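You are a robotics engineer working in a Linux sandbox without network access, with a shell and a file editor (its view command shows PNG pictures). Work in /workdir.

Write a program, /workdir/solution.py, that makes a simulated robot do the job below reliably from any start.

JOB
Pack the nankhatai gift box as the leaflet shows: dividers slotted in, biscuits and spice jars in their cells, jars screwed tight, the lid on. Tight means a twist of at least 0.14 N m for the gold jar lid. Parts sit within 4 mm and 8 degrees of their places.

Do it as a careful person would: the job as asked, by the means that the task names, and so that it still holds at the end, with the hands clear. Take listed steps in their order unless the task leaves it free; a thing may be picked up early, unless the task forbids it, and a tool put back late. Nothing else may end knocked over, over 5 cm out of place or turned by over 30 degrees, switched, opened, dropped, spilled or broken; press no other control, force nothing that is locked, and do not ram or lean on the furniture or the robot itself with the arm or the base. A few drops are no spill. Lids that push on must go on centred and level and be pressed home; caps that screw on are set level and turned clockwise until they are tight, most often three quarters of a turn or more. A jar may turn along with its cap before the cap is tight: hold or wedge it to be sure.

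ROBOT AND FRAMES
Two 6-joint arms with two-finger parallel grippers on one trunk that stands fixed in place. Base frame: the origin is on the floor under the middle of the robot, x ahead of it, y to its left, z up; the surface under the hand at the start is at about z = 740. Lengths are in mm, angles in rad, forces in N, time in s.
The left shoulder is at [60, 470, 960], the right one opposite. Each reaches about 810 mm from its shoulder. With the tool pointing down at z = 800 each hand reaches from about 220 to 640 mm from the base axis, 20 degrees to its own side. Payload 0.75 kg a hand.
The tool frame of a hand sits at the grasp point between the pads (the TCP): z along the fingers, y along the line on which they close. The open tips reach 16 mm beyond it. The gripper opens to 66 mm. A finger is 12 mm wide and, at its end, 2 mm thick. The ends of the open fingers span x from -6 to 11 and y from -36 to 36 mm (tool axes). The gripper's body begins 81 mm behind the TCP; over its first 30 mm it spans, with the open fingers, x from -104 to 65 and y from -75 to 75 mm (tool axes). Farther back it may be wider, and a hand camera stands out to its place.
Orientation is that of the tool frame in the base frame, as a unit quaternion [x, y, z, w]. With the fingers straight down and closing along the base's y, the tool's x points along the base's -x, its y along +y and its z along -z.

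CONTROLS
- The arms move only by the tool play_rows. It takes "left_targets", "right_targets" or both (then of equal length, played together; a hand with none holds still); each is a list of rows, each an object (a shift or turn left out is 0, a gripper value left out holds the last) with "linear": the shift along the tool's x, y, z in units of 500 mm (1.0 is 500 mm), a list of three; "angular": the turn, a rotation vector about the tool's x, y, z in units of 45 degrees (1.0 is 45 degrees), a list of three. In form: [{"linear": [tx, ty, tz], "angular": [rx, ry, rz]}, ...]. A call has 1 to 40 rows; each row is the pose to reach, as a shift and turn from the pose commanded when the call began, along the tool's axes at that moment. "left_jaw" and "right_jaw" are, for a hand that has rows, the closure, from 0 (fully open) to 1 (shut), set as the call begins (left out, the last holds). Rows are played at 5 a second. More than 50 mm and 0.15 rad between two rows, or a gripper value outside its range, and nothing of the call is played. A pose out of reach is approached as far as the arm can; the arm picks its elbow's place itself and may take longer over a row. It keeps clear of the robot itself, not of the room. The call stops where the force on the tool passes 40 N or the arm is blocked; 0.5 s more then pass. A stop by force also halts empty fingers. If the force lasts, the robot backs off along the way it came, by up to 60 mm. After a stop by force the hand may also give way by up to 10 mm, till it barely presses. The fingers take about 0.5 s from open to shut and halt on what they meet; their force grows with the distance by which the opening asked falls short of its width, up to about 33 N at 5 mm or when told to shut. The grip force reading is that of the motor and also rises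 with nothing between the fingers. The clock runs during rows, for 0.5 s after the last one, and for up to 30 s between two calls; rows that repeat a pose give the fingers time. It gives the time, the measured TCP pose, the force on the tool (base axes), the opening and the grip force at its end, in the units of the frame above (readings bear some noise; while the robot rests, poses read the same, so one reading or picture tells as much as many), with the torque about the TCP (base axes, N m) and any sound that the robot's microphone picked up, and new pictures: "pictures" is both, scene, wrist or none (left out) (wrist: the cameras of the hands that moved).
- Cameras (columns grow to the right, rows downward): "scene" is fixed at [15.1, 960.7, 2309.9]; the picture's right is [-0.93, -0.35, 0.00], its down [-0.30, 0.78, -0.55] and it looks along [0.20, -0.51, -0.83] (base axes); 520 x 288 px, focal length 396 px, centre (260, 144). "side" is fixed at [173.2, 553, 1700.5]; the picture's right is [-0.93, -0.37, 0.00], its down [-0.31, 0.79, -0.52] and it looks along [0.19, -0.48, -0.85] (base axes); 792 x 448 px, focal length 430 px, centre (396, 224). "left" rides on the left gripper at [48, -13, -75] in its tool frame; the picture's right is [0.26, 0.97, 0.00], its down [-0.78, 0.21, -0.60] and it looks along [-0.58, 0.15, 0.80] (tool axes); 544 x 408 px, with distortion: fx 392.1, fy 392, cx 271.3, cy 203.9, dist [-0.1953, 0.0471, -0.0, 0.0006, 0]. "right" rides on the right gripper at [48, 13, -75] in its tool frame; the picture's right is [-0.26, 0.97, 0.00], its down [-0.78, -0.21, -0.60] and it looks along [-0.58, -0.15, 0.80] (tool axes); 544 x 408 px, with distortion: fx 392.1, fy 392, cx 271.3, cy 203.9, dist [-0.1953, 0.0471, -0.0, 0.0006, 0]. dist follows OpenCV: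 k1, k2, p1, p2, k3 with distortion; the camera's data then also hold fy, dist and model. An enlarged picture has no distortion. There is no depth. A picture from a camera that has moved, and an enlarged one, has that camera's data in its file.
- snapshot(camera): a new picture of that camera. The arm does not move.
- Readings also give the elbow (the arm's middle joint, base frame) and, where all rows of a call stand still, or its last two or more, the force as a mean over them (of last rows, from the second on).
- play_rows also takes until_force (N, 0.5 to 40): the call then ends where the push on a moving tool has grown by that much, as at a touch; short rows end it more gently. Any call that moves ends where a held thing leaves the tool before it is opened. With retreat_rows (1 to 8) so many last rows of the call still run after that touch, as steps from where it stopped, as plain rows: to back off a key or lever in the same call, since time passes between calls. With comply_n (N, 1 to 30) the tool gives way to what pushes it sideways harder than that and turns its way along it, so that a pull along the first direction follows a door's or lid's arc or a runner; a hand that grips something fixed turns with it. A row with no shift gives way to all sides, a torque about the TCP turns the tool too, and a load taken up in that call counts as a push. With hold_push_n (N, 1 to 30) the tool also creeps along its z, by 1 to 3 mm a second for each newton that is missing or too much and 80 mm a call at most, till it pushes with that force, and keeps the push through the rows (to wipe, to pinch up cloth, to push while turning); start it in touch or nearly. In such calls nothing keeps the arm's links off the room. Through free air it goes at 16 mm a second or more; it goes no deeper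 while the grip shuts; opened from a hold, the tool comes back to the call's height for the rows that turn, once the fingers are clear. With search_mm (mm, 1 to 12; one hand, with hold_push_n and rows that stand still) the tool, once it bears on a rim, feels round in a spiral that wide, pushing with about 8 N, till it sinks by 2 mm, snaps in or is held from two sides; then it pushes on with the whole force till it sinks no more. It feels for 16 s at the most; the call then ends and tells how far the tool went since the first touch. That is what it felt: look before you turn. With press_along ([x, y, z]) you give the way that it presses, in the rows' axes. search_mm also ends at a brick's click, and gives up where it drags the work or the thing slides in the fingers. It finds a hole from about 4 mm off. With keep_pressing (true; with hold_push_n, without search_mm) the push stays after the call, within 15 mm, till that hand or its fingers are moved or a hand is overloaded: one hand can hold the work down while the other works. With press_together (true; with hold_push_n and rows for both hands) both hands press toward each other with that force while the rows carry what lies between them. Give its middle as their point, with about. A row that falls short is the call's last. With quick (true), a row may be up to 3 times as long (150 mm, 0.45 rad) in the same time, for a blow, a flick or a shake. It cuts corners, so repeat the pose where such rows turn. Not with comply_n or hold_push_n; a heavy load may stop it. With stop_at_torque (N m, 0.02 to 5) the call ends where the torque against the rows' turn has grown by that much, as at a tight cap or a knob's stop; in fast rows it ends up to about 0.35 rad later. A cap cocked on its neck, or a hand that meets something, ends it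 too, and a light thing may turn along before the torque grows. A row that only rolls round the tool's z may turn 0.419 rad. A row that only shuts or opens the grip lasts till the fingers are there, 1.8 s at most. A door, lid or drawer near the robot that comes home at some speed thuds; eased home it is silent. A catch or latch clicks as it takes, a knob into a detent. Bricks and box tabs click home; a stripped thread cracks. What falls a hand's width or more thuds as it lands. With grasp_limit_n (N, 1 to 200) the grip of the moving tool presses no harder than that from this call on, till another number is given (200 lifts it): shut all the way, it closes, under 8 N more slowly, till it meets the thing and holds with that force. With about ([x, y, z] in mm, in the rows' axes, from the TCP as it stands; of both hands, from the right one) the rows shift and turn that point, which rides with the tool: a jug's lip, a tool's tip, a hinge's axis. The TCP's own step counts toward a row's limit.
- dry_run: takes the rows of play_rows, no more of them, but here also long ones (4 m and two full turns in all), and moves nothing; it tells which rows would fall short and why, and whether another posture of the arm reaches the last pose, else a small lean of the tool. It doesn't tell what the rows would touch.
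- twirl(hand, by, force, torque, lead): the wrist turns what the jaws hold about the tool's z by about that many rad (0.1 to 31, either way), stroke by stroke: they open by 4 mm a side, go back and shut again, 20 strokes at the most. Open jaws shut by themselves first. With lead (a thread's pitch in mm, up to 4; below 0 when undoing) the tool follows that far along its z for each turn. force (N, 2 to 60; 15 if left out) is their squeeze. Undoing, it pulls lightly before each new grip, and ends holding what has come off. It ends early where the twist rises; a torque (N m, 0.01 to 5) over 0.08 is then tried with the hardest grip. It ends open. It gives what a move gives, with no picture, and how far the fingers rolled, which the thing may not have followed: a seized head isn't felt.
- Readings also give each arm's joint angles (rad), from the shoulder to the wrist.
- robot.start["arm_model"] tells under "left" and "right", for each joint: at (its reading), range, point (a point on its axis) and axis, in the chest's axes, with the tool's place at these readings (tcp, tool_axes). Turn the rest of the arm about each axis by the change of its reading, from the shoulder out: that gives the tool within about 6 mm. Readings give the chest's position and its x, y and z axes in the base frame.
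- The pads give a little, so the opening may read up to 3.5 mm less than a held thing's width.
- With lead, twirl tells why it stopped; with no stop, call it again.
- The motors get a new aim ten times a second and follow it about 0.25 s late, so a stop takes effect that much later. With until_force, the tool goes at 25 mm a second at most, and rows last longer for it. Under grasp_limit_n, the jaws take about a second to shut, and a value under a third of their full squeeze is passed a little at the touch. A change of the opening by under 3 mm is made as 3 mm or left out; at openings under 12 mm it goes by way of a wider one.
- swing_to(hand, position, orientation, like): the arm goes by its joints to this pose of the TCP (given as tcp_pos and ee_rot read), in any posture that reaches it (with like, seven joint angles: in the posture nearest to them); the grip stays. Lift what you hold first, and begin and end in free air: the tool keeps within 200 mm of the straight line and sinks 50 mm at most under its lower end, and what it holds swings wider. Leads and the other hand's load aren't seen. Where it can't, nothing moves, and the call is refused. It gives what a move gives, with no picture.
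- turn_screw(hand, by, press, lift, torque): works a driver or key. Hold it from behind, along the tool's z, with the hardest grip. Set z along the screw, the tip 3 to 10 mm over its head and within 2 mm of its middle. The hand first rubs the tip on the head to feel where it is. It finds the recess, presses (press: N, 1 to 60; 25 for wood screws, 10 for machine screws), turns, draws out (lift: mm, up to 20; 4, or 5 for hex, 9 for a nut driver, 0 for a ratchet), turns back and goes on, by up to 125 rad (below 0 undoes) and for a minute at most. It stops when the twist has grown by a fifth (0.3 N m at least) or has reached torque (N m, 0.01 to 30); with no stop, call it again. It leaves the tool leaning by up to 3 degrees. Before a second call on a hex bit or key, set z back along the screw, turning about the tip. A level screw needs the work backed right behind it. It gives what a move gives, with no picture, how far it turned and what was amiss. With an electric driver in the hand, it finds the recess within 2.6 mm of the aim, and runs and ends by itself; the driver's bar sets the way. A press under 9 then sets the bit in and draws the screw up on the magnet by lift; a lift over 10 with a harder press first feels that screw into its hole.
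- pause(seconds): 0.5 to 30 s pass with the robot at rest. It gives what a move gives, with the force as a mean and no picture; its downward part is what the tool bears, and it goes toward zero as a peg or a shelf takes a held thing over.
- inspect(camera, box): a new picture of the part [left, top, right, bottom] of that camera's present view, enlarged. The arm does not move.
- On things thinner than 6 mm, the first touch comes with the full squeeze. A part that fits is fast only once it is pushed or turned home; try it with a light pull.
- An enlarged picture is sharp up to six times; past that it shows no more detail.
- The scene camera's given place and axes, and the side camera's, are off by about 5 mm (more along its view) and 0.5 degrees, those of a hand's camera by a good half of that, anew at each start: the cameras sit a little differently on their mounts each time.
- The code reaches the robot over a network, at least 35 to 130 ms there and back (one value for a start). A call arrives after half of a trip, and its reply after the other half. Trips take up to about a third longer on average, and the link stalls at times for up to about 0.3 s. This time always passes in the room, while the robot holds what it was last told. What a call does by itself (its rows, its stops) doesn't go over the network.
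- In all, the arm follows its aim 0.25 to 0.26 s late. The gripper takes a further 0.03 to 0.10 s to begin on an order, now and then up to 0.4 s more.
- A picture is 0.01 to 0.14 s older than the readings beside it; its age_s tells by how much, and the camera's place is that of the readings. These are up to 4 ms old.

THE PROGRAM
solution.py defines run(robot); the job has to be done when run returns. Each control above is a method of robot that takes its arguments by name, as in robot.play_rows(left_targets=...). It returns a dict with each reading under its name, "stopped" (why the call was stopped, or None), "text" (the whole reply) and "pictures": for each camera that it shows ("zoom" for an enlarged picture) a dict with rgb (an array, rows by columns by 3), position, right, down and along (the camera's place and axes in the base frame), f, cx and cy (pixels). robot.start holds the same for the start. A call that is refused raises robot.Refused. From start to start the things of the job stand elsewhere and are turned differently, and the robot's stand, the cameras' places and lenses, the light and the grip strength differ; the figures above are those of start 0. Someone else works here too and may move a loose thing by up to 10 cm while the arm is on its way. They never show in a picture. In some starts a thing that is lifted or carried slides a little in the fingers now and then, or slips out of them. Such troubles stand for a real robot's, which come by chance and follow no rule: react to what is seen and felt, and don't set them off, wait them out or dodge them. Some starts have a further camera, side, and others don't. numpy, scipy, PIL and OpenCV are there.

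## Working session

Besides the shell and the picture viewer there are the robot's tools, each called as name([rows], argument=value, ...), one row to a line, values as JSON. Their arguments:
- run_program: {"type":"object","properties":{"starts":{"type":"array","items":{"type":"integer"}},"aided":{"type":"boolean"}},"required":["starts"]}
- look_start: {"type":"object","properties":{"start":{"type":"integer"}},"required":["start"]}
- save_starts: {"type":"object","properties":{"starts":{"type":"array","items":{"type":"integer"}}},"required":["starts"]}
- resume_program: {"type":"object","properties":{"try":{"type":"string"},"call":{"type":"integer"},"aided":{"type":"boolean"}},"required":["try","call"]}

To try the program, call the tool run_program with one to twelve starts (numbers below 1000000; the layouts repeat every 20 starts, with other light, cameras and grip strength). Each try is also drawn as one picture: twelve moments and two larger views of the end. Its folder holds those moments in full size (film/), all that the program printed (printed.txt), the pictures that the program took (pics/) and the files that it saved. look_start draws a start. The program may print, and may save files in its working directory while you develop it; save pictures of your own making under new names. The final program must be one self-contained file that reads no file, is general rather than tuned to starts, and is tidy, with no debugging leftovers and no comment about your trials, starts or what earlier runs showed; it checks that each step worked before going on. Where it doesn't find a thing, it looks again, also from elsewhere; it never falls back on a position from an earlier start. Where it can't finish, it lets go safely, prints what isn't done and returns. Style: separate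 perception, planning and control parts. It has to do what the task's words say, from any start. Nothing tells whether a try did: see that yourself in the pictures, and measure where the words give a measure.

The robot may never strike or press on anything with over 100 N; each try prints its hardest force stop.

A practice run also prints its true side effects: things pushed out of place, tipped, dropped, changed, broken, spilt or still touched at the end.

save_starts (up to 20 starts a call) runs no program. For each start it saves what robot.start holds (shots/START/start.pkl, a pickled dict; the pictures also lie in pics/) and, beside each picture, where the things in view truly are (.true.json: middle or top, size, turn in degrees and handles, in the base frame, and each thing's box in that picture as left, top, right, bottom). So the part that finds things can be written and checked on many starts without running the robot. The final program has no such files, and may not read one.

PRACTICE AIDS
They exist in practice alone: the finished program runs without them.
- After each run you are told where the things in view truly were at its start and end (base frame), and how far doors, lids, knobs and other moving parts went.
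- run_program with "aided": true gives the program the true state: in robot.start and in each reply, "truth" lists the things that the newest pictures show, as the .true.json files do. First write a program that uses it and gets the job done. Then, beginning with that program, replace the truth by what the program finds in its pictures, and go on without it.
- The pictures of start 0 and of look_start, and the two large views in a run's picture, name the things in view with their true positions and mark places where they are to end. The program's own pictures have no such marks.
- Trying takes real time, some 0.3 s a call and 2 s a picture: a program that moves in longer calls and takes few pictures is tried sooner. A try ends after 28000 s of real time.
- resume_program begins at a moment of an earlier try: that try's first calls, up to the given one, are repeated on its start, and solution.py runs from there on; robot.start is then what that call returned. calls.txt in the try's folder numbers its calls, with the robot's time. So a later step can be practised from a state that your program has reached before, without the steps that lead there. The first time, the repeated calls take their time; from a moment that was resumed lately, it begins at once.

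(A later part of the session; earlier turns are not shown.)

```bash
cd /workdir; cat src/f_*.py src/a_*.py src/dev.py
```

```text
# =============================================================================
# Perception: what is known of the table, and what the leaflet asks for
# =============================================================================

@dataclass(eq=False)
class Step:
    """One thing to do. The leaflet orders the stages; within one, any order will do."""
    stage: int
    name: str
    kind: Kind              # of the part to put in; None where a jar is to be screwed tight
    place: np.ndarray       # the part's pose in the box
    jar: "Step" = None      # for a jar's lid: the step that packs the jar


def leaflet():
    def packing(stage, kind, x, y, yaw=0.0):
        return Step(stage, f"{kind.name} in its place", kind, flat_pose(x, y, BOX_FLOOR, yaw))

    columns, row = (-62.5, 0.0, 62.5), 57.5
    dividers = [packing(1, LONG_DIVIDER, 0, side * GROOVE_AT[1]) for side in (1, -1)]
    dividers += [packing(2, SHORT_DIVIDER, side * GROOVE_AT[0], 0, np.pi / 2) for side in (1, -1)]
    jars = [packing(3, kind, x, 0) for kind, x in zip((SAFFRON, PISTACHIO, CLOVE), columns)]
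    caps = [Step(4, f"lid on the {jar.kind.name}", JAR_CAP, shifted(jar.place, CAP_SET_ON * EZ), jar) for jar in jars]
    twists = [Step(5, f"{cap.jar.kind.name} screwed tight", None, cap.place, cap.jar) for cap in caps]
    biscuits = [packing(6, kind, x, side * row) for side in (1, -1)
                for kind, x in zip((COCOA, ROSE, CARDAMOM)[::side], columns)]
    return dividers + jars + caps + twists + biscuits + [packing(7, BOX_LID, 0, 0)]


STEPS = leaflet()
UPRIGHT_READING = flat_pose(0, 0, 0, -np.pi / 2)    # of the box's two like poses, the one nearer to this counts
KINDS = [BOX_LID] + list(dict.fromkeys(step.kind for step in STEPS[:-1] if step.kind))


@dataclass(eq=False)
class Thing:
    kind: Kind
    pose: np.ndarray
    packed: Step = None     # the step that it has fulfilled
    shape: Shape = None     # a jar's shape tells how far its lid has come

    def __post_init__(self):
        self.shape = self.shape or self.kind.shape

    @property
    def middle(self):
        return apply(self.pose, self.shape.middle * EZ)

    @property
    def play(self):
        """How far it may be from where it was packed, along and about its own axes."""
        return [1, 0.7, 2, 0.003, 0.03, 0.01] if self.shape in DIVIDERS else [1.5, 1.5, 0.1, 0.001, 0.001, 0.04]

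    def blocks(self):
        return self.shape.blocks(self.pose)

    def covers(self, point, margin=0.0):
        return self.blocks()[0].aside(point) < margin


class Scene:
    """The box, the parts and what else stands on the table."""
    TABLE_BLOCK = Block(pose((600, 0, TABLE - 100)), np.array([600.0, 1200, 100]))
    UNKNOWN = Block(pose((600, 0, TABLE)), np.array([600.0, 1200, 85]))
    FARTHEST = 735.0    # no hand can take what lies farther ahead

    def __init__(self):
        self.box = None
        self.things = []
        self.traces = []    # where things were before they went missing
        self.misses = []    # the kinds and places of all things that weren't there on a closer look
        self.edges, self.fixtures = None, [self.UNKNOWN]

    def obstacles(self, *without):
        blocks = [block for thing in self.things if thing not in without for block in thing.blocks()]
        return [self.TABLE_BLOCK] + self.fixtures + blocks + ([] if self.box is None else box_blocks(self.box))

    def loose(self, kind=None):
        return [thing for thing in self.things if not thing.packed and kind in (None, thing.kind)]

    def packed(self):
        return [thing for thing in self.things if thing.packed]

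    def packed_for(self, step):
        return next((thing for thing in self.things if thing.packed is step), None)

    def is_done(self, step):
        thing = self.packed_for(step.jar or step)
        wanted = (CLOSED_JAR, TIGHT_JAR) if step.kind else (TIGHT_JAR,)
        return thing is not None and (not step.jar or thing.shape in wanted)

    def to_do(self):
        return [step for step in STEPS if not self.is_done(step)]

    def missing(self, kind):
        """How many things of this kind are neither known nor used up."""
        known = [thing for thing in self.things
                 if thing.kind is kind or kind is JAR_CAP and thing.shape in (CLOSED_JAR, TIGHT_JAR)]
        return sum(step.kind is kind for step in STEPS) - len(known)

    def in_box(self, thing):
        return inverse(self.box) @ thing.pose

    def is_inside(self, thing):
        return np.all(abs(self.in_box(thing)[:2, 3]) < BOX_OUTER)

    def place_for(self, step):
        """Where the step's part belongs, in the box's frame; a cap follows its jar."""
        jar = step.jar and self.packed_for(step.jar)
        return flat_pose(*self.in_box(jar)[:2, 3], step.place[2, 3]) if jar else step.place

    def move_box(self, seen):
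        """Takes the box, with all that is in it, to where it has been seen."""
        box = flat_pose(*seen[:2, 3], TABLE, yaw_of(seen))
        for thing in self.things:
            if thing.packed or self.is_inside(thing):
                thing.pose = box @ self.in_box(thing)
        self.box = box

    def screens(self):
        return [block for thing in self.things for block in thing.shape.screens(thing.pose)]

    def screens_near(self, thing, *without):
        near = [other for other in self.things if other not in (thing, *without) and other.shape is not LID
                and other.covers(thing.middle, 120)]
        walls_too = box_blocks(self.box)[1:] if thing.shape is not LID else []
        return [block for other in near for block in other.blocks()] + walls_too

    def outline(self, eye):
        """The outline of the box with the dividers that are in it."""
        out = box_outline(eye)
        for thing in self.packed():
            if thing.shape in DIVIDERS:
                out.include(thing.shape.outline, thing.packed.place, eye)
        return out

    def refit_box(self, picture, leeway=3.5, weakest=0.33):
        """Brings the box's pose up to date if the picture shows it within this leeway, and tells whether it does.

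        One stretch of its walls looks much like another, so edges of both directions have to match.
        """
        fit = fit_outline([picture], self.outline, self.box, [5, 5, 1, 0.004, 0.004, 0.05], (20, 12, 6, 3, 2),
                          self.screens())
        is_seen = fit.good(0.45, 30) and fit.weakest >= weakest and norm((fit.pose - self.box)[:2, 3]) < leeway
        if is_seen:
            self.move_box(fit.pose)
        return is_seen

    def refit(self, thing, picture, spread, *without):
        """Brings a thing's pose up to date if the picture shows it clearly, and gives the fit."""
        near, far = (fit_outline([picture], thing.shape.outline, thing.pose, spread, reaches,
                                 self.screens_near(thing, *without), axes=thing.pose[:3, :3])
                     for reaches in ((4, 2), (14, 8, 4, 2)))
        fit = far if far.merit > 1.25 * near.merit else near
        if thing.shape.is_clear(fit):
            thing.pose = fit.pose
        return fit

    def shows(self, picture, thing):
        """Whether the picture shows a packed thing's colour, and not that of what lies under it."""
        pixels = picture.project(apply(thing.pose, thing.shape.top * EZ + 8 * RADIAL))
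        seen = np.median(sample(picture.tones, pixels[None])[0], 0)
        under = thing.packed.jar.kind.colour if thing.packed.jar else EMPTY_CELL
        return picture.shows(pixels).all() and thing.kind.colour.likeness(seen) > under.likeness(seen)

    def is_in_place(self, thing):
        """An open jar and its loose lid have more play, for the jar is set right when it is screwed tight."""
        places, at = self.place_for(thing.packed) @ thing.shape.alike, self.in_box(thing)
        off = apply(at, thing.shape.middle * EZ) - apply(places[0], thing.shape.middle * EZ)
        askew = min(norm(difference(at, place)[3:]) for place in places) if thing.shape.turns < 24 else tilt_of(at)
        play = {JAR: 3.3, CLOSED_JAR: 3.3, CAP: 2.2}.get(thing.shape, 1)
        return norm(off[:2]) < 3.3 * play and abs(off[2]) < 3 and askew < 6 * DEG * play

    def lose(self, thing):
        self.things.remove(thing)
        self.traces.append(np.r_[thing.middle[:2], TABLE])
        self.misses.append((thing.kind, thing.middle))

    def is_vacant(self, point):
        tall = [block for block in self.fixtures if block.half[2] > MAT] + box_blocks(self.box)[1:]
        return (beyond_table(self.edges, point) < 0 and point[0] < self.FARTHEST
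                and all(block.aside(point) > 10 for block in tall)
                and not any(thing.covers(point, 8) for thing in self.things))

    def supports(self, shape, point):
        """The heights of what a thing may stand on at this point."""
        if box_blocks(self.box)[0].aside(point) < 0:
            return [TABLE + BOX_FLOOR]
        aside = min((block.aside(point) for block in self.fixtures if block.half[2] < MAT), default=np.inf)
        return [TABLE] * bool(aside > -8) + [TABLE + MAT] * bool(aside < shape.solids[0][0][0] + 8)

    def take_stock(self, pictures):
        """Finds the parts that are neither packed nor known already; the clearest sightings count first."""
        found = []
        for kind in filter(self.missing, KINDS):
            spots = [spot for spot in spots_of(kind, pictures)
                     if self.is_vacant(spot[:3, 3]) and clearest(pictures, spot[:3, 3], 1)]
            for spot in spots[:self.missing(kind) + 4]:
                point = spot[:3, 3]
                fit = fit_resting(clearest(pictures, point, 4), kind.shape, spot, self.supports(kind.shape, point),
                                  self.screens())
                doubts = sum(missed is kind and norm(place - point) < 25 for missed, place in self.misses)
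                if fit.good(kind.shape.proof * (0.85 + 0.15 * doubts), 20):
                    found.append((fit.share / kind.shape.proof - 0.3 * doubts, Thing(kind, fit.pose)))
        for _, thing in sorted(found, key=lambda sighting: -sighting[0]):
            if self.missing(thing.kind) and self.is_vacant(thing.middle):
                self.things.append(thing)


def pinched(hold, planned):
    """The tool's pose on a thing once the pads have closed: square to it and midway."""
    axis = unit(planned[:3, 1] * [1, 1, 0])
    rotation, pad = aligning(hold[:3, 1], axis) @ hold[:3, :3], apply(hold, PAD)
    return pose(pad - axis * (axis @ pad) - rotation @ PAD, rotation)


def refit_hold(picture, tool, shape, hold):
    """The tool's pose on what it holds, as the picture shows it. The thing may have slid or swung between the pads."""
    def fit(spread, reaches, swing=0 * EX):
        start = tool @ pose(PAD, turn(swing)) @ pose(-PAD) @ inverse(hold)
        return fit_outline([picture], shape.outline, tool @ inverse(hold), spread, reaches, (), start, tool[:3, :3])

    spin = 0.02 if shape is LID else 0.005
    swings = [0 * EX, 0.14 * EY, -0.14 * EY] + [0.07 * EZ, -0.07 * EZ] * (shape is LID)
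    near = fit([0.6, 0.4, 0.4, 0.003, 0.003, spin], (4, 2))
    far = max((fit([4, 0.7, 4, 0.01, 0.1, 2 * spin], (14, 8, 4, 2), swing) for swing in swings),
              key=lambda candidate: candidate.merit)
    best = far if far.merit > 1.4 * near.merit else near
    return inverse(best.pose) @ tool if best.good(0.5, 12) else hold
"""Packs the nankhatai gift box in the order of its leaflet.

The hands calibrate themselves on the box, find the parts with their cameras,
and look at every part before, while and after they carry it.
Lengths are in mm; a pose is a 4 x 4 matrix in the base frame.
"""
import itertools
from dataclasses import dataclass

import cv2
import numpy as np
from scipy import ndimage, sparse
from scipy.optimize import least_squares
from scipy.spatial import ConvexHull
from scipy.spatial.transform import Rotation

# =============================================================================
# Geometry
# =============================================================================

DEG = np.pi / 180
EX, EY, EZ = np.eye(3)


def turn(rotvec):
    return Rotation.from_rotvec(rotvec).as_matrix()


def rotvec(matrix):
    return Rotation.from_matrix(matrix[:3, :3]).as_rotvec()


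def about(axis):
    """The function that gives the rotations about this axis for one angle or many."""
    cross = np.cross(np.eye(3), axis)
    square = cross @ cross

    def rotation(angle):
        angle = np.asarray(angle, float)[..., None, None]
        return np.eye(3) + np.sin(angle) * cross + (1 - np.cos(angle)) * square
    return rotation


rot_x, rot_y, rot_z = map(about, np.eye(3))


def pose(position=(0, 0, 0), rotation=np.eye(3)):
    out = np.zeros(np.broadcast_shapes(np.shape(position)[:-1], rotation.shape[:-2]) + (4, 4))
    out[..., :3, :3], out[..., :3, 3], out[..., 3, 3] = rotation, position, 1
    return out


def flat_pose(x, y, z, yaw=0.0):
    return pose(np.stack(np.broadcast_arrays(x, y, z), -1), rot_z(yaw))


def inverse(a):
    return pose(-a[:3, :3].T @ a[:3, 3], a[:3, :3].T)


def apply(a, points):
    return np.asarray(points, float) @ a[:3, :3].T + a[:3, 3]


def apply_each(poses, points):
    return points @ np.swapaxes(poses[..., :3, :3], -1, -2) + poses[..., None, :3, 3]


def shifted(a, shift):
    return pose(a[..., :3, 3] + shift, a[..., :3, :3])


def nudged(a, step):
    """The pose shifted by step[:3] and turned about its own origin by step[3:] (base axes)."""
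    return pose(a[:3, 3] + step[:3], turn(step[3:]) @ a[:3, :3])


def difference(a, b):
    """The step that nudges b to a."""
    return np.r_[a[:3, 3] - b[:3, 3], rotvec(a[:3, :3] @ b[:3, :3].T)]


def is_slight(step, shift, angle):
    return norm(step[:3]) < shift and norm(step[3:]) < angle


def yaw_of(a):
    return np.arctan2(a[..., 1, 0] - a[..., 0, 1], a[..., 0, 0] + a[..., 1, 1])


def tilt_of(a):
    return np.arccos(np.minimum(1.0, abs(a[..., 2, 2])))


def facing_like(a, b):
    """The pose, or the same turned half round, whichever has its x axis nearer to that of b."""
    return a if a[:3, 0] @ b[:3, 0] >= 0 else a @ flat_pose(0, 0, 0, np.pi)


def wrapped(angle, period=2 * np.pi):
    return (angle + period / 2) % period - period / 2


def norm(v):
    return np.linalg.norm(v, axis=-1)


def unit(v):
    return v / np.maximum(norm(v), 1e-9)[..., None]


def grid(*axes):
    """Every combination of these values, one in each row."""
    return np.stack(np.meshgrid(*axes, indexing="ij"), -1).reshape(-1, len(axes)).astype(float)


def aligning(a, b):
    """The least rotation that takes the direction a to the direction b."""
    axis = np.cross(a, b)
    return turn(unit(axis) * np.arctan2(norm(axis), a @ b))


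def orthonormal(matrix):
    u, _, v = np.linalg.svd(matrix)
    return u @ v


TOOL_DOWN = rot_y(np.pi)


class Kinematics:
    """Closed-form kinematics with the lengths of robot.start["arm_model"]; both arms' angles count the same way."""

    def __init__(self, start, side):
        model = start["arm_model"][side]
        joints = np.any(model["axis"], 1)
        points = np.array(model["point"])[joints] + start["chest position"]
        sense = np.sign(model["axis"][0][2]) ** np.array([1, 0, 0, 1, 0, 1])
        self.limits = np.sort(np.array(model["range"])[joints] * sense[:, None], 1)
        self.shoulder = points[1]
        upper = points[2] - points[1]
        self.upper = norm(upper)
        self.crank = np.arctan2(norm(upper[:2]) * np.sign(upper[:2] @ (points[4] - points[1])[:2]),
                                upper[2]) - model["at"][1]
        self.fore = norm(points[4] - points[2])
        self.hand = norm(np.add(model["tcp"], start["chest position"]) - points[4])

    def forward(self, joints):
        q = np.moveaxis(joints, -1, 0)
        swing = rot_z(q[0])
        fore = swing @ rot_y(q[1] + q[2])
        tool = fore @ rot_z(q[3]) @ rot_y(q[4]) @ rot_z(q[5])
        upper = swing @ rot_y(q[1] + self.crank)
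        return pose(self.shoulder + self.upper * upper[..., 2] + self.fore * fore[..., 2]
                    + self.hand * tool[..., 2], tool)

    def inverse(self, tool, least_bend=0.0):
        """Joint angles with the elbow up and the wrist bent down; past its reach the arm falls short."""
        wrist = tool[..., :3, 3] - self.hand * tool[..., :3, 2] - self.shoulder
        heading = np.arctan2(wrist[..., 1], wrist[..., 0])
        bend = np.arccos(np.clip((norm(wrist) ** 2 - self.upper ** 2 - self.fore ** 2)
                                 / (2 * self.upper * self.fore), -1, np.cos(least_bend)))
        upper = (np.arctan2(norm(wrist[..., :2]), wrist[..., 2])
                 - np.arctan2(self.fore * np.sin(bend), self.upper + self.fore * np.cos(bend)))
        m = rot_y(-upper - bend) @ rot_z(-heading) @ tool[..., :3, :3]
        return np.stack([heading, upper - self.crank, bend + self.crank, np.arctan2(m[..., 1, 2], m[..., 0, 2]),
                         np.arccos(np.clip(m[..., 2, 2], -1, 1)), np.arctan2(m[..., 2, 1], -m[..., 2, 0])], -1)


# ---- development aids
import pickle, time, os, sys, builtins, functools
np.set_printoptions(precision=1,suppress=True,linewidth=200)
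def fmt(d): return '['+' '.join('%.1f'%v for v in np.r_[d[:3],d[3:]/DEG])+']'
class D: dz=np.zeros(3); truth=None; n=0; f=None; last=None; tag=[]; fits=[]; npic=0; t=0
_print=print
def log(*a): D.log.write(' '.join(str(x) for x in a)+'\n'); D.log.flush()
def print(*a): _print(*a); log('***',*a)
class Log:
    def __init__(s,robot): s._r=robot; s.start=robot.start; s.Refused=robot.Refused
    def __getattr__(s,n):
        def f(**kw):
            r=getattr(s._r,n)(**kw); D.n+=1; D.t=r.get('t',D.t)
            if 't' in r: D.last=r
            if 'truth' in r: D.truth=r['truth']
            extra=[l for l in r['text'].split('\n') if not l.startswith(('left_','right_','t:','chest','pictures','truth','taken','left joints','right joints'))]
            if r['stopped'] or extra: log('   !!',D.n,r['stopped'],extra)
            return r
        return f
def _named():
    g={k:v for k,v in globals().items() if isinstance(v,(Kind,Shape,Grip,type)) and getattr(v,'__module__',None)==Kind.__module__}
    g.update({'STEP%d'%i:s for i,s in enumerate(STEPS)}); return g
def dumps(o):
    import io; names={id(v):k for k,v in _named().items()}; f=io.BytesIO()
    p=type('P',(pickle.Pickler,),{'persistent_id':lambda s,o:'robot' if isinstance(o,Log) else names.get(id(o))})(f); p.dump(o); return f.getvalue()
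def loads(b,robot=None):
    import io; g=_named(); g['robot']=robot
    return type('U',(pickle.Unpickler,),{'persistent_load':lambda s,p:g[p]})(io.BytesIO(b)).load()
def wrap(owner,name,after=None,before=None):
    raw=owner[name] if isinstance(owner,dict) else owner.__dict__[name]; static=isinstance(raw,staticmethod); fn=raw.__func__ if static else raw
    def w(*a,**k):
        D.tag.append(name)
        try:
            b=before(*a,**k) if before else None
            r=fn(*a,**k)
        finally: D.tag.pop()
        if after: after(r,b,*a,**k)
        return r
    if isinstance(owner,dict): owner[name]=w
    else: setattr(owner,name,staticmethod(w) if static else w)
G=globals()
def _pic(p,_,arm):
    D.npic+=1; q=dict(rgb=cv2.imencode('.jpg',p.rgb.astype(np.uint8),[1,97,cv2.IMWRITE_JPEG_SAMPLING_FACTOR,cv2.IMWRITE_JPEG_SAMPLING_FACTOR_444])[1].tobytes(),f=p.focal[0],fy=p.focal[1],cx=p.centre[0]+.5,cy=p.centre[1]+.5,dist=p.dist)
    pickle.dump((D.npic,'/'.join(D.tag),arm.side,q,p.camera,arm.cast.copy(),arm.tool,arm.gap,dumps((D.packer.scene,arm.load))),D.f); D.f.flush()
    if D.truth: pickle.dump((D.npic,D.truth),D.tf); D.tf.flush()
D.all=[]
def _fit(r,*a,**k): D.all.append(r); D.fit=r
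def fs(): return '%d/%d'%(D.fit.matched,D.fit.seen)
def install():
    Packer.PATIENCE=4
    wrap(Arm,'picture',_pic); wrap(G,'fit_outline',_fit)
    for n in ('look_closely','find_box','measure','check_box','take','put','line_up','survey','follow_traces','recover','tighten'): wrap(Scout if n in Scout.__dict__ else Packer,n)
    wrap(Scout,'sight_box',lambda r,_,s,arm,c,v: log('  p%d sight'%D.npic,arm.side,fs(),r is not None,'cost %.0f'%c.cost))
    wrap(G,'search_box',lambda r,*a: log('  p%d search_box'%D.npic,r and ('%d/%d'%(r.matched,r.seen),r.pose[:3,3],round(yaw_of(r.pose)/DEG))))
    wrap(G,'fit_resting',lambda r,_,ps,shape,spot,*a: 'take_stock' in D.tag or log('  p%d resting %d/%d'%(D.npic,r.matched,r.seen),fmt(difference(r.pose@pose(shape.middle*EZ),spot)),'z %.1f'%r.pose[2,3]))
    wrap(Scene,'take_stock',lambda r,b,s,p: log('  p%d stock'%D.npic,[(t.kind.name[:6],*t.pose[:3,3].round().astype(int).tolist(),round(tilt_of(t.pose)/DEG)) for t in s.things if t not in b],'missing',[k.name for k in KINDS if s.missing(k)]),lambda s,p:list(s.things))
    wrap(Scene,'refit_box',lambda r,b,s,*a,**k: log('  p%d box'%D.npic,fs(),'w%.2f'%D.fit.weakest,fmt(difference(D.fit.pose,b)),'' if r else 'BAD'),lambda s,*a,**k:s.box)
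    def _refit(r,b,s,t,*a):
        f='%d/%d'%(r.matched,r.seen); bad='' if t.shape.is_clear(r) else 'BAD'
        if t.packed:
            at=inverse(s.box)@r.pose; d=min((difference(at,p) for p in s.place_for(t.packed)@t.shape.alike),key=lambda d:norm(d[3:]))
            log('    p%d in box'%D.npic,t.kind.name,f,fmt(d),'moved',(r.pose-b)[:2,3],bad,'' if s.is_in_place(t) else 'OFF')
        else: log('  p%d refit'%D.npic,t.kind.name,f,fmt(difference(r.pose,b)),bad)
    wrap(Scene,'refit',_refit,lambda s,t,*a:t.pose)
    wrap(G,'refit_hold',lambda r,_,p,tool,shape,hold: log('  p%d held'%D.npic,*['%d/%d'%(f.matched,f.seen) for f in D.all],fmt(difference(inverse(r),inverse(hold))),'BAD' if r is hold else ''),lambda *a: D.all.clear())
    wrap(Arm,'move',lambda r,_,arm,T,*a,**k: set(D.tag)&{'lower','take','tighten','slide_box'} and log('     move c%d'%D.n,fmt(difference(arm.tool,T)),'e%.2f'%arm.joints[2],'tilt %.0f'%(tilt_of(T)/DEG),'gap',arm.gap))
    def _press(r,b,arm,T,f,roll=0):
        if roll: D.dz=(arm.tool-T)[:3,3]
        else: log('     press',f,fmt(difference(arm.tool,T)),D.last[arm.side+'_ft_force'])
    wrap(Arm,'press',_press)
    wrap(Arm,'wiggle',lambda r,b,arm,T: log('     wiggle',fmt(difference(arm.tool,T))))
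    wrap(Arm,'shut',lambda r,b,arm,g: log('     shut c%d'%D.n,arm.gap,fmt(difference(arm.tool,b))),lambda arm,g:arm.tool)
    wrap(Arm,'twist',lambda r,_,arm: D.fits.append('%.1f:%.0f(%.1f)'%(arm.joints[5],r*100,D.dz[2])))
    def _stroke(r,*a): log('     stroke',r,D.dz,' '.join(D.fits)); D.fits.clear()
    wrap(Packer,'stroke',_stroke)
    wrap(Packer,'lower',lambda r,_,arm,place: log('  lower %.1f'%r,fmt(difference(arm.tool@inverse(arm.load.hold),place))))
    wrap(Packer,'slide_box',None,lambda s,arm,sl: log('SLIDE',arm.side,sl.path[0][:2,3],round(yaw_of(sl.path[0])/DEG),'->',sl.path[-1][:2,3],round(yaw_of(sl.path[-1])/DEG),len(sl.path)))
    def _do(s,step):
        pickle.dump((D.n,D.npic,dumps(s)),D.ck); D.ck.flush(); log('STEP',STEPS.index(step),step.name,'call',D.n,'t %.0f'%D.t,'real %.0f'%(time.time()-D.t0))
    wrap(Packer,'do',None,_do)
    wrap(Scout,'locate',None,lambda s,arm,t: log('  locate',arm.side,t.kind.name,t.pose[:3,3]))
    def _init(r,_,s,robot):
        D.packer=s
        if RESUME:
            f=open('/workdir/runs/%s/ck.pkl'%RESUME[0],'rb')
            while D.n!=RESUME[1]: D.n,D.npic,b=pickle.load(f)
            s.__dict__.update(loads(b,robot).__dict__); s.explore=lambda:None; del s.__dict__['explore']; Scout.explore=lambda s:None
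    wrap(Scout,'__init__',_init)
RESUME=None
_run=run
def run(robot):
    D.f=open('pics.pkl','wb'); D.ck=open('ck.pkl','wb'); D.tf=open('truth.pkl','wb'); D.log=open('dev.txt','w'); D.t0=time.time(); install()
    if RESUME:
        st=pickle.load(open('/workdir/shots/0/start.pkl','rb')); robot.start.setdefault('arm_model',st['arm_model']); robot.start['pictures']=st['pictures']
    _run(Log(robot)); log('END calls',D.n,'pics',D.npic,'t %.0f'%D.t,'real %.0f'%(time.time()-D.t0))
```

```bash
cd /workdir; cat src/c_*.py src/b_*.py
```

```text
# =============================================================================
# Perception: the shapes of the parts (each part's origin is the middle of its foot)
# =============================================================================

TABLE = 740.0
BOX_FOOT = np.array([106.0, 98.5])      # half sizes; x is the box's long way
BOX_OUTER = np.array([100.5, 93.0])
BOX_INNER = np.array([92.5, 85.0])
BOX_FLOOR, BOX_RIM = 6.3, 27.0
GROOVE_AT = np.array([31.25, 28.75])
GROOVE_HALF = 1.65

GOLD, WOOD, WHITE, RED = np.array([[0.13, 0.69, 0], [0.24, 0.37, 0], [0, 0.09, 0], [1.3, -0.1, 0]])
DARKER = np.array([0, 0, -0.35])


def walls():
    """For each side of a rectangle: its axis, its outward normal and its direction."""
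    return [(axis, sign * np.eye(3)[axis], np.eye(3)[1 - axis]) for axis in (0, 1) for sign in (1, -1)]


def box_outline(eye):
    out = Outline(norm(eye) / 45)
    for axis, normal, along in walls():
        inner, outer, foot, groove = BOX_INNER[axis], BOX_OUTER[axis], BOX_FOOT[axis], GROOVE_AT[1 - axis]
        side = eye @ normal

        def edge(offset, height, a, b, across, step):
            base = offset * normal + height * EZ
            out.line(base + a * along, base + b * along, across, step)

        end = BOX_INNER[1 - axis] - 3
        for a, b in ((-end, -groove - 5), (5 - groove, groove - 5), (groove + 5, end)):
            edge(inner, BOX_FLOOR if side < inner else BOX_RIM, a, b, -normal, WHITE - GOLD)
            if side < inner - 25:
                edge(inner, BOX_RIM, a, b, -normal - EZ, DARKER)
        end = BOX_OUTER[1 - axis] - 2
        covered = (outer - side) * (BOX_RIM - BOX_FLOOR) / max(eye[2] - BOX_RIM, 1.0)
        if side > outer:
            edge(outer, BOX_FLOOR, -end, end, normal, RED - GOLD)
        elif covered < foot - outer - 2:
            edge(outer, BOX_RIM, -end, end, normal, RED - GOLD)
        elif covered > foot - outer + 1:
            edge(outer, BOX_RIM, -end, end, normal, WOOD - GOLD)
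        if side > outer + 25:
            edge(outer, BOX_RIM, -end, end, normal - EZ, DARKER)
        if side < inner - 25:
            for at, lip in itertools.product((-groove, groove), (-1, 1)):
                base = inner * normal + (at + lip * GROOVE_HALF) * along
                out.line(base + (BOX_FLOOR + 2) * EZ, base + (BOX_RIM - 4) * EZ, -lip * along, DARKER, 2.5)
    return out


DIVIDER_HALF, DIVIDER_TOP = 1.25, 21.0


def divider_outline(eye, length, notch_at, notches_up):
    """The long edges and, where the face is seen, the ends and the notches' lips (sought lengthwise)."""
    out = Outline(norm(eye) / 45)
    side, end = np.copysign(1, eye[1]) * EY, length / 2
    near, far, top = side * DIVIDER_HALF, -side * DIVIDER_HALF, DIVIDER_TOP * EZ
    for a, b in ((4 - end, -notch_at - 5), (5 - notch_at, notch_at - 5), (notch_at + 5, end - 4)):
        out.line(a * EX + far + top, b * EX + far + top, EZ - side, ANY)
        out.line(a * EX + near + top, b * EX + near + top, side - EZ, DARKER)
        out.line(a * EX + near, b * EX + near, side - EZ, ANY)
    for sign in (-1, 1) if abs(eye[1]) > 0.22 * eye[2] else ():
        base = sign * end * EX + (far if sign * eye[0] > end else near)
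        out.line(base + 4 * EZ, base + 17 * EZ, sign * EX, ANY, 1.5, np.cross(EX, eye))
        for lip in (-1, 1):
            base = (sign * notch_at + lip * GROOVE_HALF) * EX + near + (12 if notches_up else 4) * EZ
            out.line(base, base + 5 * EZ, -lip * EX, ANY, 1.5, np.cross(EX, eye))
    return out


JAR_HALF, JAR_SHOULDER, JAR_TOP, JAR_DISC = 23.0, 30.0, 44.0, 14.5
FILL_HALF, FILL_TOP, FILL_ROUNDING = 20.6, 28.0, 2.5


def filling_outline(eye, neck_radius, neck_heights):
    """The spice that fills a jar's body, where the neck doesn't hide it and the glass doesn't bend the view."""
    out = Outline()
    half, high = FILL_HALF - FILL_ROUNDING, FILL_TOP - FILL_ROUNDING
    for normal in RADIAL[::12]:
        along = np.cross(EZ, normal)
        top = half * normal + np.outer(np.arange(-15, 16, 3), along) + high * EZ
        passing = [norm((top + FILL_ROUNDING * normal + (eye - top) * (z - high) / (eye[2] - high))[:, :2])
                   for z in neck_heights]
        out.contour(eye, top[np.min(passing, 0) > neck_radius + 1], normal, EZ, FILL_ROUNDING)
        if 0 < eye @ normal - half < 0.4 * (eye[2] - high):
            out.add(top + 3.7 * normal + FILL_ROUNDING * EZ, along, normal, ANY)
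        if norm(eye[:2]) > 0.4 * eye[2]:
            corner = half * (normal + along) + np.outer(np.linspace(12, high - 1, 5), EZ)
            out.contour(eye, corner, normal, along, FILL_ROUNDING)
    return out


def jar_outline(eye):
    out = filling_outline(eye, JAR_DISC, [JAR_TOP - 2])
    out.ring(JAR_DISC, JAR_TOP, ANY)
    return out


CAP_RADIUS, CAP_BEVEL, CAP_TOP = 21.0, 11.1, 12.0
CAP_SET_ON, CAP_TIGHT = 37.7, 35.5      # the height of the cap's foot on its jar


def cap_outline(eye):
    out = Outline()
    near = RADIAL @ eye > CAP_RADIUS + 0.2 * eye[2]
    out.ring(CAP_RADIUS - 0.1, CAP_BEVEL, ANY, ~near)
    out.ring(CAP_RADIUS, CAP_BEVEL, DARKER, near)
    out.ring(CAP_RADIUS, 0.3, ANY, near)
    return out


def capped_jar_outline(eye, height):
    out = filling_outline(eye, CAP_RADIUS, [height, height + CAP_TOP])
    out.include(cap_outline, pose(height * EZ), eye)
    return out


CASE_RADIUS, CASE_INSIDE, CASE_FOOT, CASE_RIM, BISCUIT_TOP = 24.5, 23.4, 21.2, 20.7, 33.0
DOME, DOME_MIDDLE = np.array([21.8, 21.8, 14.0]), 20.0 * EZ


def biscuit_outline(eye):
    """The biscuit's dome, the rim of its paper case beyond a dark gap, and the case's foot."""
    out = Outline()
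    sight = (eye - DOME_MIDDLE) / DOME
    axis, near = unit(sight), 1 / norm(sight)
    first = unit(np.cross(axis, EX + 0.1 * EY))
    radial = RADIAL[:, :2] @ [first, np.cross(axis, first)]
    points = (near * axis + np.sqrt(1 - near ** 2) * radial) * DOME + DOME_MIDDLE
    at_rim = norm((points + (eye - points) * ((CASE_RIM - points[:, 2:]) / (eye[2] - points[:, 2:])))[:, :2])
    for keep, step in ((at_rim < CASE_INSIDE - 0.5, DARKER),
                       ((at_rim > CASE_INSIDE + 1.5) & (points[:, 2] > CASE_RIM), ANY)):
        out.add(points[keep], unit(np.cross(axis, radial) * DOME)[keep], unit(radial / DOME)[keep], step)
    rim = (CASE_INSIDE * RADIAL + CASE_RIM * EZ - DOME_MIDDLE) / DOME
    way = unit(sight - rim)
    nearest = np.maximum(-(rim * way).sum(1), 0)[:, None]
    out.ring(CASE_INSIDE, CASE_RIM, -DARKER, norm(rim + nearest * way) > 1.04)
    out.ring(CASE_FOOT, 0, ANY, RADIAL @ eye > CASE_FOOT + 0.35 * eye[2])
    return out


LID_HALF, LID_WINDOW = np.array([105.5, 98.0]), np.array([79.5, 72.0])
LID_WALL, LID_TOP = 3.8, 55.0
KNOB_RADIUS, KNOB_TOP = 12.0, 76.0
REDDER = np.array([0.9, -0.1, 0])


def lid_outline(eye):
    out = Outline(norm(eye) / 60)
    for axis, normal, along in walls():
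        def edge(offset, height, end, across, step):
            base = offset * normal + height * EZ
            out.line(base - end * along, base + end * along, across, step)

        outer, end = LID_HALF[axis], LID_HALF[1 - axis] - 4
        if eye @ normal > outer:
            edge(outer, 0, end, normal - EZ, -REDDER)
        else:
            edge(outer, LID_TOP, end, normal, -REDDER)
        if eye @ normal > outer + 25:
            edge(outer, LID_TOP, end, normal - EZ, DARKER)
        if eye @ normal > -LID_WINDOW[axis]:
            edge(LID_WINDOW[axis], LID_TOP, LID_WINDOW[1 - axis] - 4, normal, REDDER)
        foot = (outer - LID_WALL) * normal + np.outer(np.arange(-90, 91, 1.5 * out.spacing), along)
        at_window = foot + (eye - foot) * LID_TOP / eye[2]
        out.add(foot[np.all(abs(at_window[:, :2]) < LID_WINDOW - 2, 1)], along, normal, ANY)
    out.ring(KNOB_RADIUS - 2, KNOB_TOP, ANY, slice(0, None, 2))
    return out


FINGER = np.array([[16, -3, 9, 2], [-50, -29, 29, 28], [-70, -22, 22, 24]])   # z; back, front, thickness
PAD, PAD_HALF = np.array([2.0, 0, 10]), 6.0     # the middle of the fingers' ends, in the tool frame


def finger_points(gap, sign, levels=FINGER[:, 0], across=2):
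    """Points on one finger, a wedge that widens from its tip, in the tool frame."""
    sections = [[np.interp(-z, -FINGER[:, 0], column) for column in FINGER.T] for z in levels]
    return np.vstack([grid(np.linspace(back, front, across), sign * (gap / 2 + np.array([0, thickness])), [z])
                      for z, back, front, thickness in sections])


@dataclass(eq=False)
class Shape:
    outline: callable
    solids: list    # (half sizes, foot, top, rounding) of the blocks that it fills
    middle: float   # the height at which its colour is seen
    turns: int      # how many ways round it looks the same
    proof: float    # the share of its outline that has to match before it counts as found

    @property
    def top(self):
        return self.solids[-1][2]

    @property
    def alike(self):
        """The turns that leave it looking the same."""
        return flat_pose(0, 0, 0, np.arange(self.turns) * 2 * np.pi / self.turns)

    def is_clear(self, fit):
        return fit.good(min(self.proof, 0.55), 15)

    def blocks(self, at):
        return [Block(at @ pose((0, 0, (foot + top) / 2)), np.r_[half, (top - foot) / 2], rounding)
                for half, foot, top, rounding in self.solids]

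    def screens(self, at):
        """What of it may hide an edge from a camera; a divider is too thin and the lid has a window."""
        return [] if self.turns == 2 else self.blocks(at)


def disc(radius, foot, top):
    return (radius, radius), foot, top, radius


def divider_shape(length, notch_at, notches_up):
    return Shape(lambda eye: divider_outline(eye, length, notch_at, notches_up),
                 [((length / 2, DIVIDER_HALF), 0, DIVIDER_TOP, 0)], 14, 2, 0.62)


def capped_jar_shape(height):
    return Shape(lambda eye: capped_jar_outline(eye, height),
                 [JAR.solids[0], disc(CAP_RADIUS, height, height + CAP_TOP)], 35, 4, 0.5)


LONG, SHORT = divider_shape(192, GROOVE_AT[0], True), divider_shape(177, GROOVE_AT[1], False)
DIVIDERS = LONG, SHORT
JAR = Shape(jar_outline, [((JAR_HALF, JAR_HALF), 0, JAR_SHOULDER, 3), disc(18, JAR_SHOULDER, JAR_TOP)], 35, 4, 0.5)
CLOSED_JAR, TIGHT_JAR = capped_jar_shape(CAP_SET_ON), capped_jar_shape(CAP_TIGHT)
CAP = Shape(cap_outline, [disc(CAP_RADIUS, 0, CAP_TOP)], CAP_TOP, 24, 0.6)
BISCUIT = Shape(biscuit_outline, [disc(CASE_RADIUS, 0, 24), disc(17, 24, BISCUIT_TOP)], 24, 24, 0.4)
LID = Shape(lid_outline, [(LID_HALF, 0, LID_TOP, 0), disc(KNOB_RADIUS, LID_TOP, KNOB_TOP)], LID_TOP, 2, 0.55)


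def box_blocks(box):
    thickness = BOX_OUTER - BOX_INNER
    blocks = [Block(box @ pose(BOX_FLOOR / 2 * EZ), np.r_[BOX_FOOT, BOX_FLOOR / 2])]
    for axis, normal, along in walls():
        half = abs(normal) * thickness[axis] / 2 + along * BOX_OUTER[1 - axis] + BOX_RIM / 2 * EZ
        blocks.append(Block(box @ pose(normal * (BOX_OUTER[axis] - thickness[axis] / 2) + BOX_RIM / 2 * EZ), half))
    return blocks


@dataclass(eq=False)
class Colour:
    tones: list     # one or more looks
    spread: tuple

    def likeness(self, values):
        return np.exp(-0.5 * np.min([(((values - look) / self.spread) ** 2).sum(-1) for look in self.tones], 0))


@dataclass(eq=False)
class Kind:
    name: str
    shape: Shape
    colour: Colour


LONG_DIVIDER = Kind("long divider", LONG, Colour([(0.13, 0.65, -0.7)], (0.15, 0.3, 0.8)))
SHORT_DIVIDER = Kind("short divider", SHORT, Colour([(0, 0.05, -0.5)], (0.12, 0.13, 0.8)))
SAFFRON = Kind("saffron jar", JAR, Colour([(0.6, 0.42, -0.62)], (0.16, 0.16, 0.5)))
PISTACHIO = Kind("pistachio jar", JAR, Colour([(-0.18, 0.56, -0.58)], (0.1, 0.2, 0.5)))
CLOVE = Kind("clove jar", JAR, Colour([(0.05, 0.04, -1.02)], (0.06, 0.09, 0.4)))
JAR_CAP = Kind("jar lid", CAP, Colour([(0.14, 0.74, -0.38), (0.06, 0.58, -0.1), (0, 0.38, 0.08)], (0.06, 0.12, 0.3)))
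COCOA = Kind("cocoa biscuit", BISCUIT, Colour([(0.28, 0.22, -1.1)], (0.07, 0.1, 0.4)))
ROSE = Kind("rose biscuit", BISCUIT, Colour([(0.31, 0.02, -0.4), (0.16, 0.1, -0.1)], (0.07, 0.08, 0.35)))
CARDAMOM = Kind("cardamom biscuit", BISCUIT, Colour([(0.13, 0.47, -0.4), (0.03, 0.5, -0.15)], (0.045, 0.08, 0.3)))
BOX_LID = Kind("box lid", LID, Colour([(1.1, -0.1, -1.2)], (0.5, 0.3, 0.8)))

MAT = 8.0
TABLE_TOP = Colour([(0.15, 0.31, -0.25)], (0.06, 0.07, 0.4))
MATS = Colour([(-0.31, -0.26, -0.65)], (0.13, 0.14, 0.5)), Colour([(-0.06, -0.02, -0.88)], (0.045, 0.06, 0.3))
PAPER = Colour([(0, 0.05, -0.1)], (0.06, 0.08, 0.3))
EMPTY_CELL = Colour([(0, 0.1, -0.3)], (0.06, 0.08, 0.3))


# =============================================================================
# Perception: pictures and the fitting of outlines to them
# =============================================================================

def tones(rgb):
    """Redness, yellowness and brightness as logarithms: their steps don't depend on the light."""
    log = np.log(np.asarray(rgb, np.float32) + 4)
    return np.stack([log[..., 0] - log[..., 1], log[..., 1] - log[..., 2], log.mean(-1)], -1)


def sample(image, pixels):
    grid = pixels.reshape(len(pixels), -1, 2).astype(np.float32)
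    out = cv2.remap(image, grid, None, cv2.INTER_LINEAR, borderMode=cv2.BORDER_REPLICATE)
    return out.reshape(pixels.shape[:-1] + image.shape[2:])


class Picture:
    """A picture with the true pose of its camera and a mask of what the fingers hide."""

    def __init__(self, shot, camera, cast=np.zeros(3, np.float32)):
        self.camera = camera
        self.rgb = shot["rgb"].astype(np.float32)
        self.tones = tones(cv2.GaussianBlur(self.rgb, (0, 0), 0.7)) - cast
        self.size = np.array(self.rgb.shape[1::-1])
        self.focal = np.array([shot["f"], shot.get("fy", shot["f"])])
        self.centre = np.array([shot["cx"], shot["cy"]]) - 0.5
        self.dist = np.array(shot.get("dist", np.zeros(5)))
        self.hidden = np.zeros(self.rgb.shape[:2], np.uint8)

    def project(self, points):
        local = (np.asarray(points, float) - self.camera[:3, 3]) @ self.camera[:3, :3]
        flat = local[..., :2] / np.maximum(local[..., 2:], 1.0)
        x, y = flat[..., 0], flat[..., 1]
        k1, k2, p1, p2, k3 = self.dist
        r2 = np.minimum(x * x + y * y, 1.5)
        gain = 1 + r2 * (k1 + r2 * (k2 + r2 * k3))
        bent = np.stack([x * gain + 2 * p1 * x * y + p2 * (r2 + 2 * x * x),
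                         y * gain + 2 * p2 * x * y + p1 * (r2 + 2 * y * y)], -1)
        return bent * self.focal + self.centre

    def shows(self, pixels, margin=3):
        inside = np.all((pixels > margin) & (pixels < self.size - 1 - margin), -1)
        index = np.clip(pixels, 0, self.size - 1).astype(int)
        return inside & (self.hidden[index[..., 1], index[..., 0]] == 0)

    def hide(self, points, margin=3):
        """Masks the convex body with these corners."""
        hull = cv2.convexHull(np.clip(self.project(points), -4000, 4000).astype(np.int32))
        cv2.fillConvexPoly(self.hidden, hull, 1)
        cv2.polylines(self.hidden, [hull], True, 1, 2 * margin)


ANY = np.zeros(3)
ROUGHNESS = 0.45
RADIAL = np.array([rot_z(angle)[:, 0] for angle in np.arange(48) * np.pi / 24])


class Outline:
    """Points on a part's visible edges, in its own frame.

    Each has the edge's direction, the way across it and the step in tones that is
    expected that way (zero where any step will do).
    """

    def __init__(self, spacing=6.0):
        self.rows, self.spacing = [], np.clip(spacing, 2.0, 6.0)

    def add(self, points, along, across, step):
        self.rows.append(np.stack(np.broadcast_arrays(points, along, across, step), 1).astype(float))

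    def line(self, a, b, across, step, spacing=None, along=None):
        count = max(2, int(round(norm(b - a) / (spacing or self.spacing))))
        points = a + np.outer((np.arange(count) + 0.5) / count, b - a)
        self.add(points, unit(b - a if along is None else along), across, step)

    def ring(self, radius, height, step, keep=slice(None)):
        """A level circle; keep picks some of its points."""
        self.add(radius * RADIAL[keep] + height * EZ, np.cross(EZ, RADIAL[keep]), RADIAL[keep], step)

    def contour(self, eye, core, first, second, rounding):
        """What stands out against the background of a rounded edge between two square faces."""
        core, first, second = np.broadcast_arrays(core, first, second)
        along = np.cross(first, second)
        normal = unit(np.cross(along, core - eye))
        a, b = (normal * first).sum(1), (normal * second).sum(1)
        keep = a * b > 0
        normal = (normal * np.sign(a)[:, None])[keep]
        self.add(core[keep] + rounding * normal, along[keep], normal, ANY)

    def include(self, outline, at, eye):
        """Adds the outline of another part that has this pose in this one's frame."""
        self.add(*outline(apply(inverse(at), eye)).arrays(at))

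    def arrays(self, part_pose):
        rows = np.concatenate(self.rows)
        rotation = part_pose[:3, :3].T
        return apply(part_pose, rows[:, 0]), rows[:, 1] @ rotation, rows[:, 2] @ rotation, rows[:, 3]


@dataclass
class Block:
    """A cuboid, with rounded upright edges, that stands for a thing in checks of sight and clearance."""
    pose: np.ndarray
    half: np.ndarray
    rounding: float = 0.0

    def cuts(self, eye, points):
        """Which lines of sight from the eye to the points pass through the block."""
        local = inverse(self.pose)
        start = apply(local, eye)
        way = apply(local, points) - start
        way = np.where(abs(way) < 1e-6, 1e-6, way)
        a, b = (-self.half - start) / way, (self.half - start) / way
        enter, leave = np.minimum(a, b).max(1), np.maximum(a, b).min(1)
        return (enter < leave) & (leave > 0) & (enter < 1 - 1.0 / norm(way))

    def aside(self, points):
        """How far the points lie beside the block, whatever their height; below 0 within it."""
        flat = abs((points - self.pose[:3, 3]) @ self.pose[:3, :2]) - self.half[:2] + self.rounding
        return norm(np.maximum(flat, 0)) + np.minimum(flat.max(-1), 0) - self.rounding

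    def distance(self, points):
        side, above = self.aside(points), abs((points - self.pose[:3, 3]) @ self.pose[:3, 2]) - self.half[2]
        return np.hypot(np.maximum(side, 0), np.maximum(above, 0)) + np.minimum(np.maximum(side, above), 0)

    def faces(self, spacing):
        """Points all over its top and its bottom."""
        xs, ys = (np.linspace(-half, half, int(2 * half / spacing) + 2) for half in self.half[:2])
        return apply(self.pose, grid(xs, ys, (-self.half[2], self.half[2])))


def find_edges(picture, pixels, normals, steps, reach):
    """Distance along each normal to the best edge within reach pixels, and whether there is one."""
    offsets = np.arange(-reach - 3, reach + 3.01, 0.5)
    sideways = np.stack([normals[:, 1], -normals[:, 0]], 1)
    grid = (pixels[:, None, None] + offsets[None, :, None, None] * normals[:, None, None]
            + np.array([-1, 0, 1])[None, None, :, None] * sideways[:, None, None])
    profile = sample(picture.tones, grid).mean(2)
    change = profile[:, 6:] - profile[:, :-6]
    size = (steps ** 2).sum(1)[:, None]
    strength = np.where(size > 0, (change * steps[:, None]).sum(2) / np.maximum(size, 1e-6),
                        norm(change * [3.5, 3.5, 2.5]))[:, 3:-3]
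    near = offsets[6:-6]
    peak = strength >= ndimage.maximum_filter1d(strength, 5, axis=1)
    best = (np.minimum(strength, 1.2) * peak * (1 - 0.4 * (near / (reach + 1)) ** 2)).argmax(1)
    rows = np.arange(len(pixels))
    colours = sample(picture.rgb, grid).mean(2)[rows[:, None], best[:, None] + np.arange(1, 12)]
    span = colours[:, -1] - colours[:, 0]
    mix = ((colours - colours[:, :1]) * span[:, None]).sum(2) / ((span ** 2).sum(1)[:, None] + 1e-6)
    distance = near[best] + 2.75 - 0.5 * np.clip(mix, 0, 1).sum(1)
    found = (strength[rows, best] > 0.3) & picture.shows(pixels + distance[:, None] * normals, 2)
    return distance, found


@dataclass
class Fit:
    """A part's fitted pose, the information behind it and how much of its outline matched."""
    pose: np.ndarray
    information: np.ndarray
    matched: int
    seen: int
    weakest: float  # the share that matched among the edges across the level direction in which it is least

    @property
    def share(self):
        return self.matched / max(self.seen, 1)

    @property
    def merit(self):
        return self.matched * self.share

    def good(self, share, count):
        return self.share >= share and self.matched >= count


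def edge_equations(picture, outline, part_pose, reach, blocks):
    """Linear equations for the nudge that lays the outline on the picture's edges, and which have found an edge.

    Their unit, and that of reach, is a pixel or the outlines' own roughness, whichever is larger.
    """
    eye = picture.camera[:3, 3]
    points, along, across, steps = outline(apply(inverse(part_pose), eye)).arrays(part_pose)
    pixels = picture.project(points)
    seen = picture.shows(pixels)
    for block in blocks:
        seen &= ~block.cuts(eye, points)
    if not seen.any():
        return np.zeros((0, 6)), np.zeros(0), np.zeros(0, bool)
    points, along, across, steps, pixels = (a[seen] for a in (points, along, across, steps, pixels))
    slope = (picture.project(points[:, None] + 0.1 * np.eye(3)) - pixels[:, None]) * 10
    tangent = unit(np.einsum("ni,nij->nj", along, slope))
    normals = np.stack([-tangent[:, 1], tangent[:, 0]], 1)
    normals *= np.where(np.einsum("ni,nij,nj->n", across, slope, normals) < 0, -1, 1)[:, None]
    grain = max(1.0, ROUGHNESS * picture.focal[0] / np.median(norm(points - eye)))
    distance, found = find_edges(picture, pixels, normals, steps, round(reach * grain))
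    gain = np.einsum("nij,nj->ni", slope, normals) / grain
    return np.hstack([gain, np.cross(points - part_pose[:3, 3], gain)]), distance / grain, found


def fit_outline(pictures, outline, guess, spread, reaches=(10, 6, 3, 2), blocks=(), start=None, axes=np.eye(3)):
    """Fits a part's pose to pictures. spread (mm, rad, along these axes) says how far it may be from the guess."""
    frame = np.kron(np.eye(2), axes)
    prior = frame / np.square(spread) @ frame.T
    current = guess if start is None else start
    for reach in reaches:
        parts = [edge_equations(p, outline, current, reach, blocks) for p in pictures]
        gain, distance, found = map(np.concatenate, zip(*parts))
        off, step = difference(current, guess), np.zeros(6)
        for scale in np.geomspace(reach, max(0.5, reach / 6), 6):
            weight = found / (1 + ((distance - gain @ step) / scale) ** 2) / max(1.0, scale ** 2)
            information = (gain.T * weight) @ gain
            step = np.linalg.solve(information + prior, (gain.T * weight) @ distance - prior @ off)
        current = nudged(current, step)
    matches, ways = found & (abs(distance - gain @ step) < 1.2), unit(gain[:, :2])
    shares = np.linalg.eigvals(np.linalg.solve(ways.T @ ways + 2 * np.eye(2), ways[matches].T @ ways[matches]))
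    return Fit(current, information, int(matches.sum()), len(found), shares.real.min())
```

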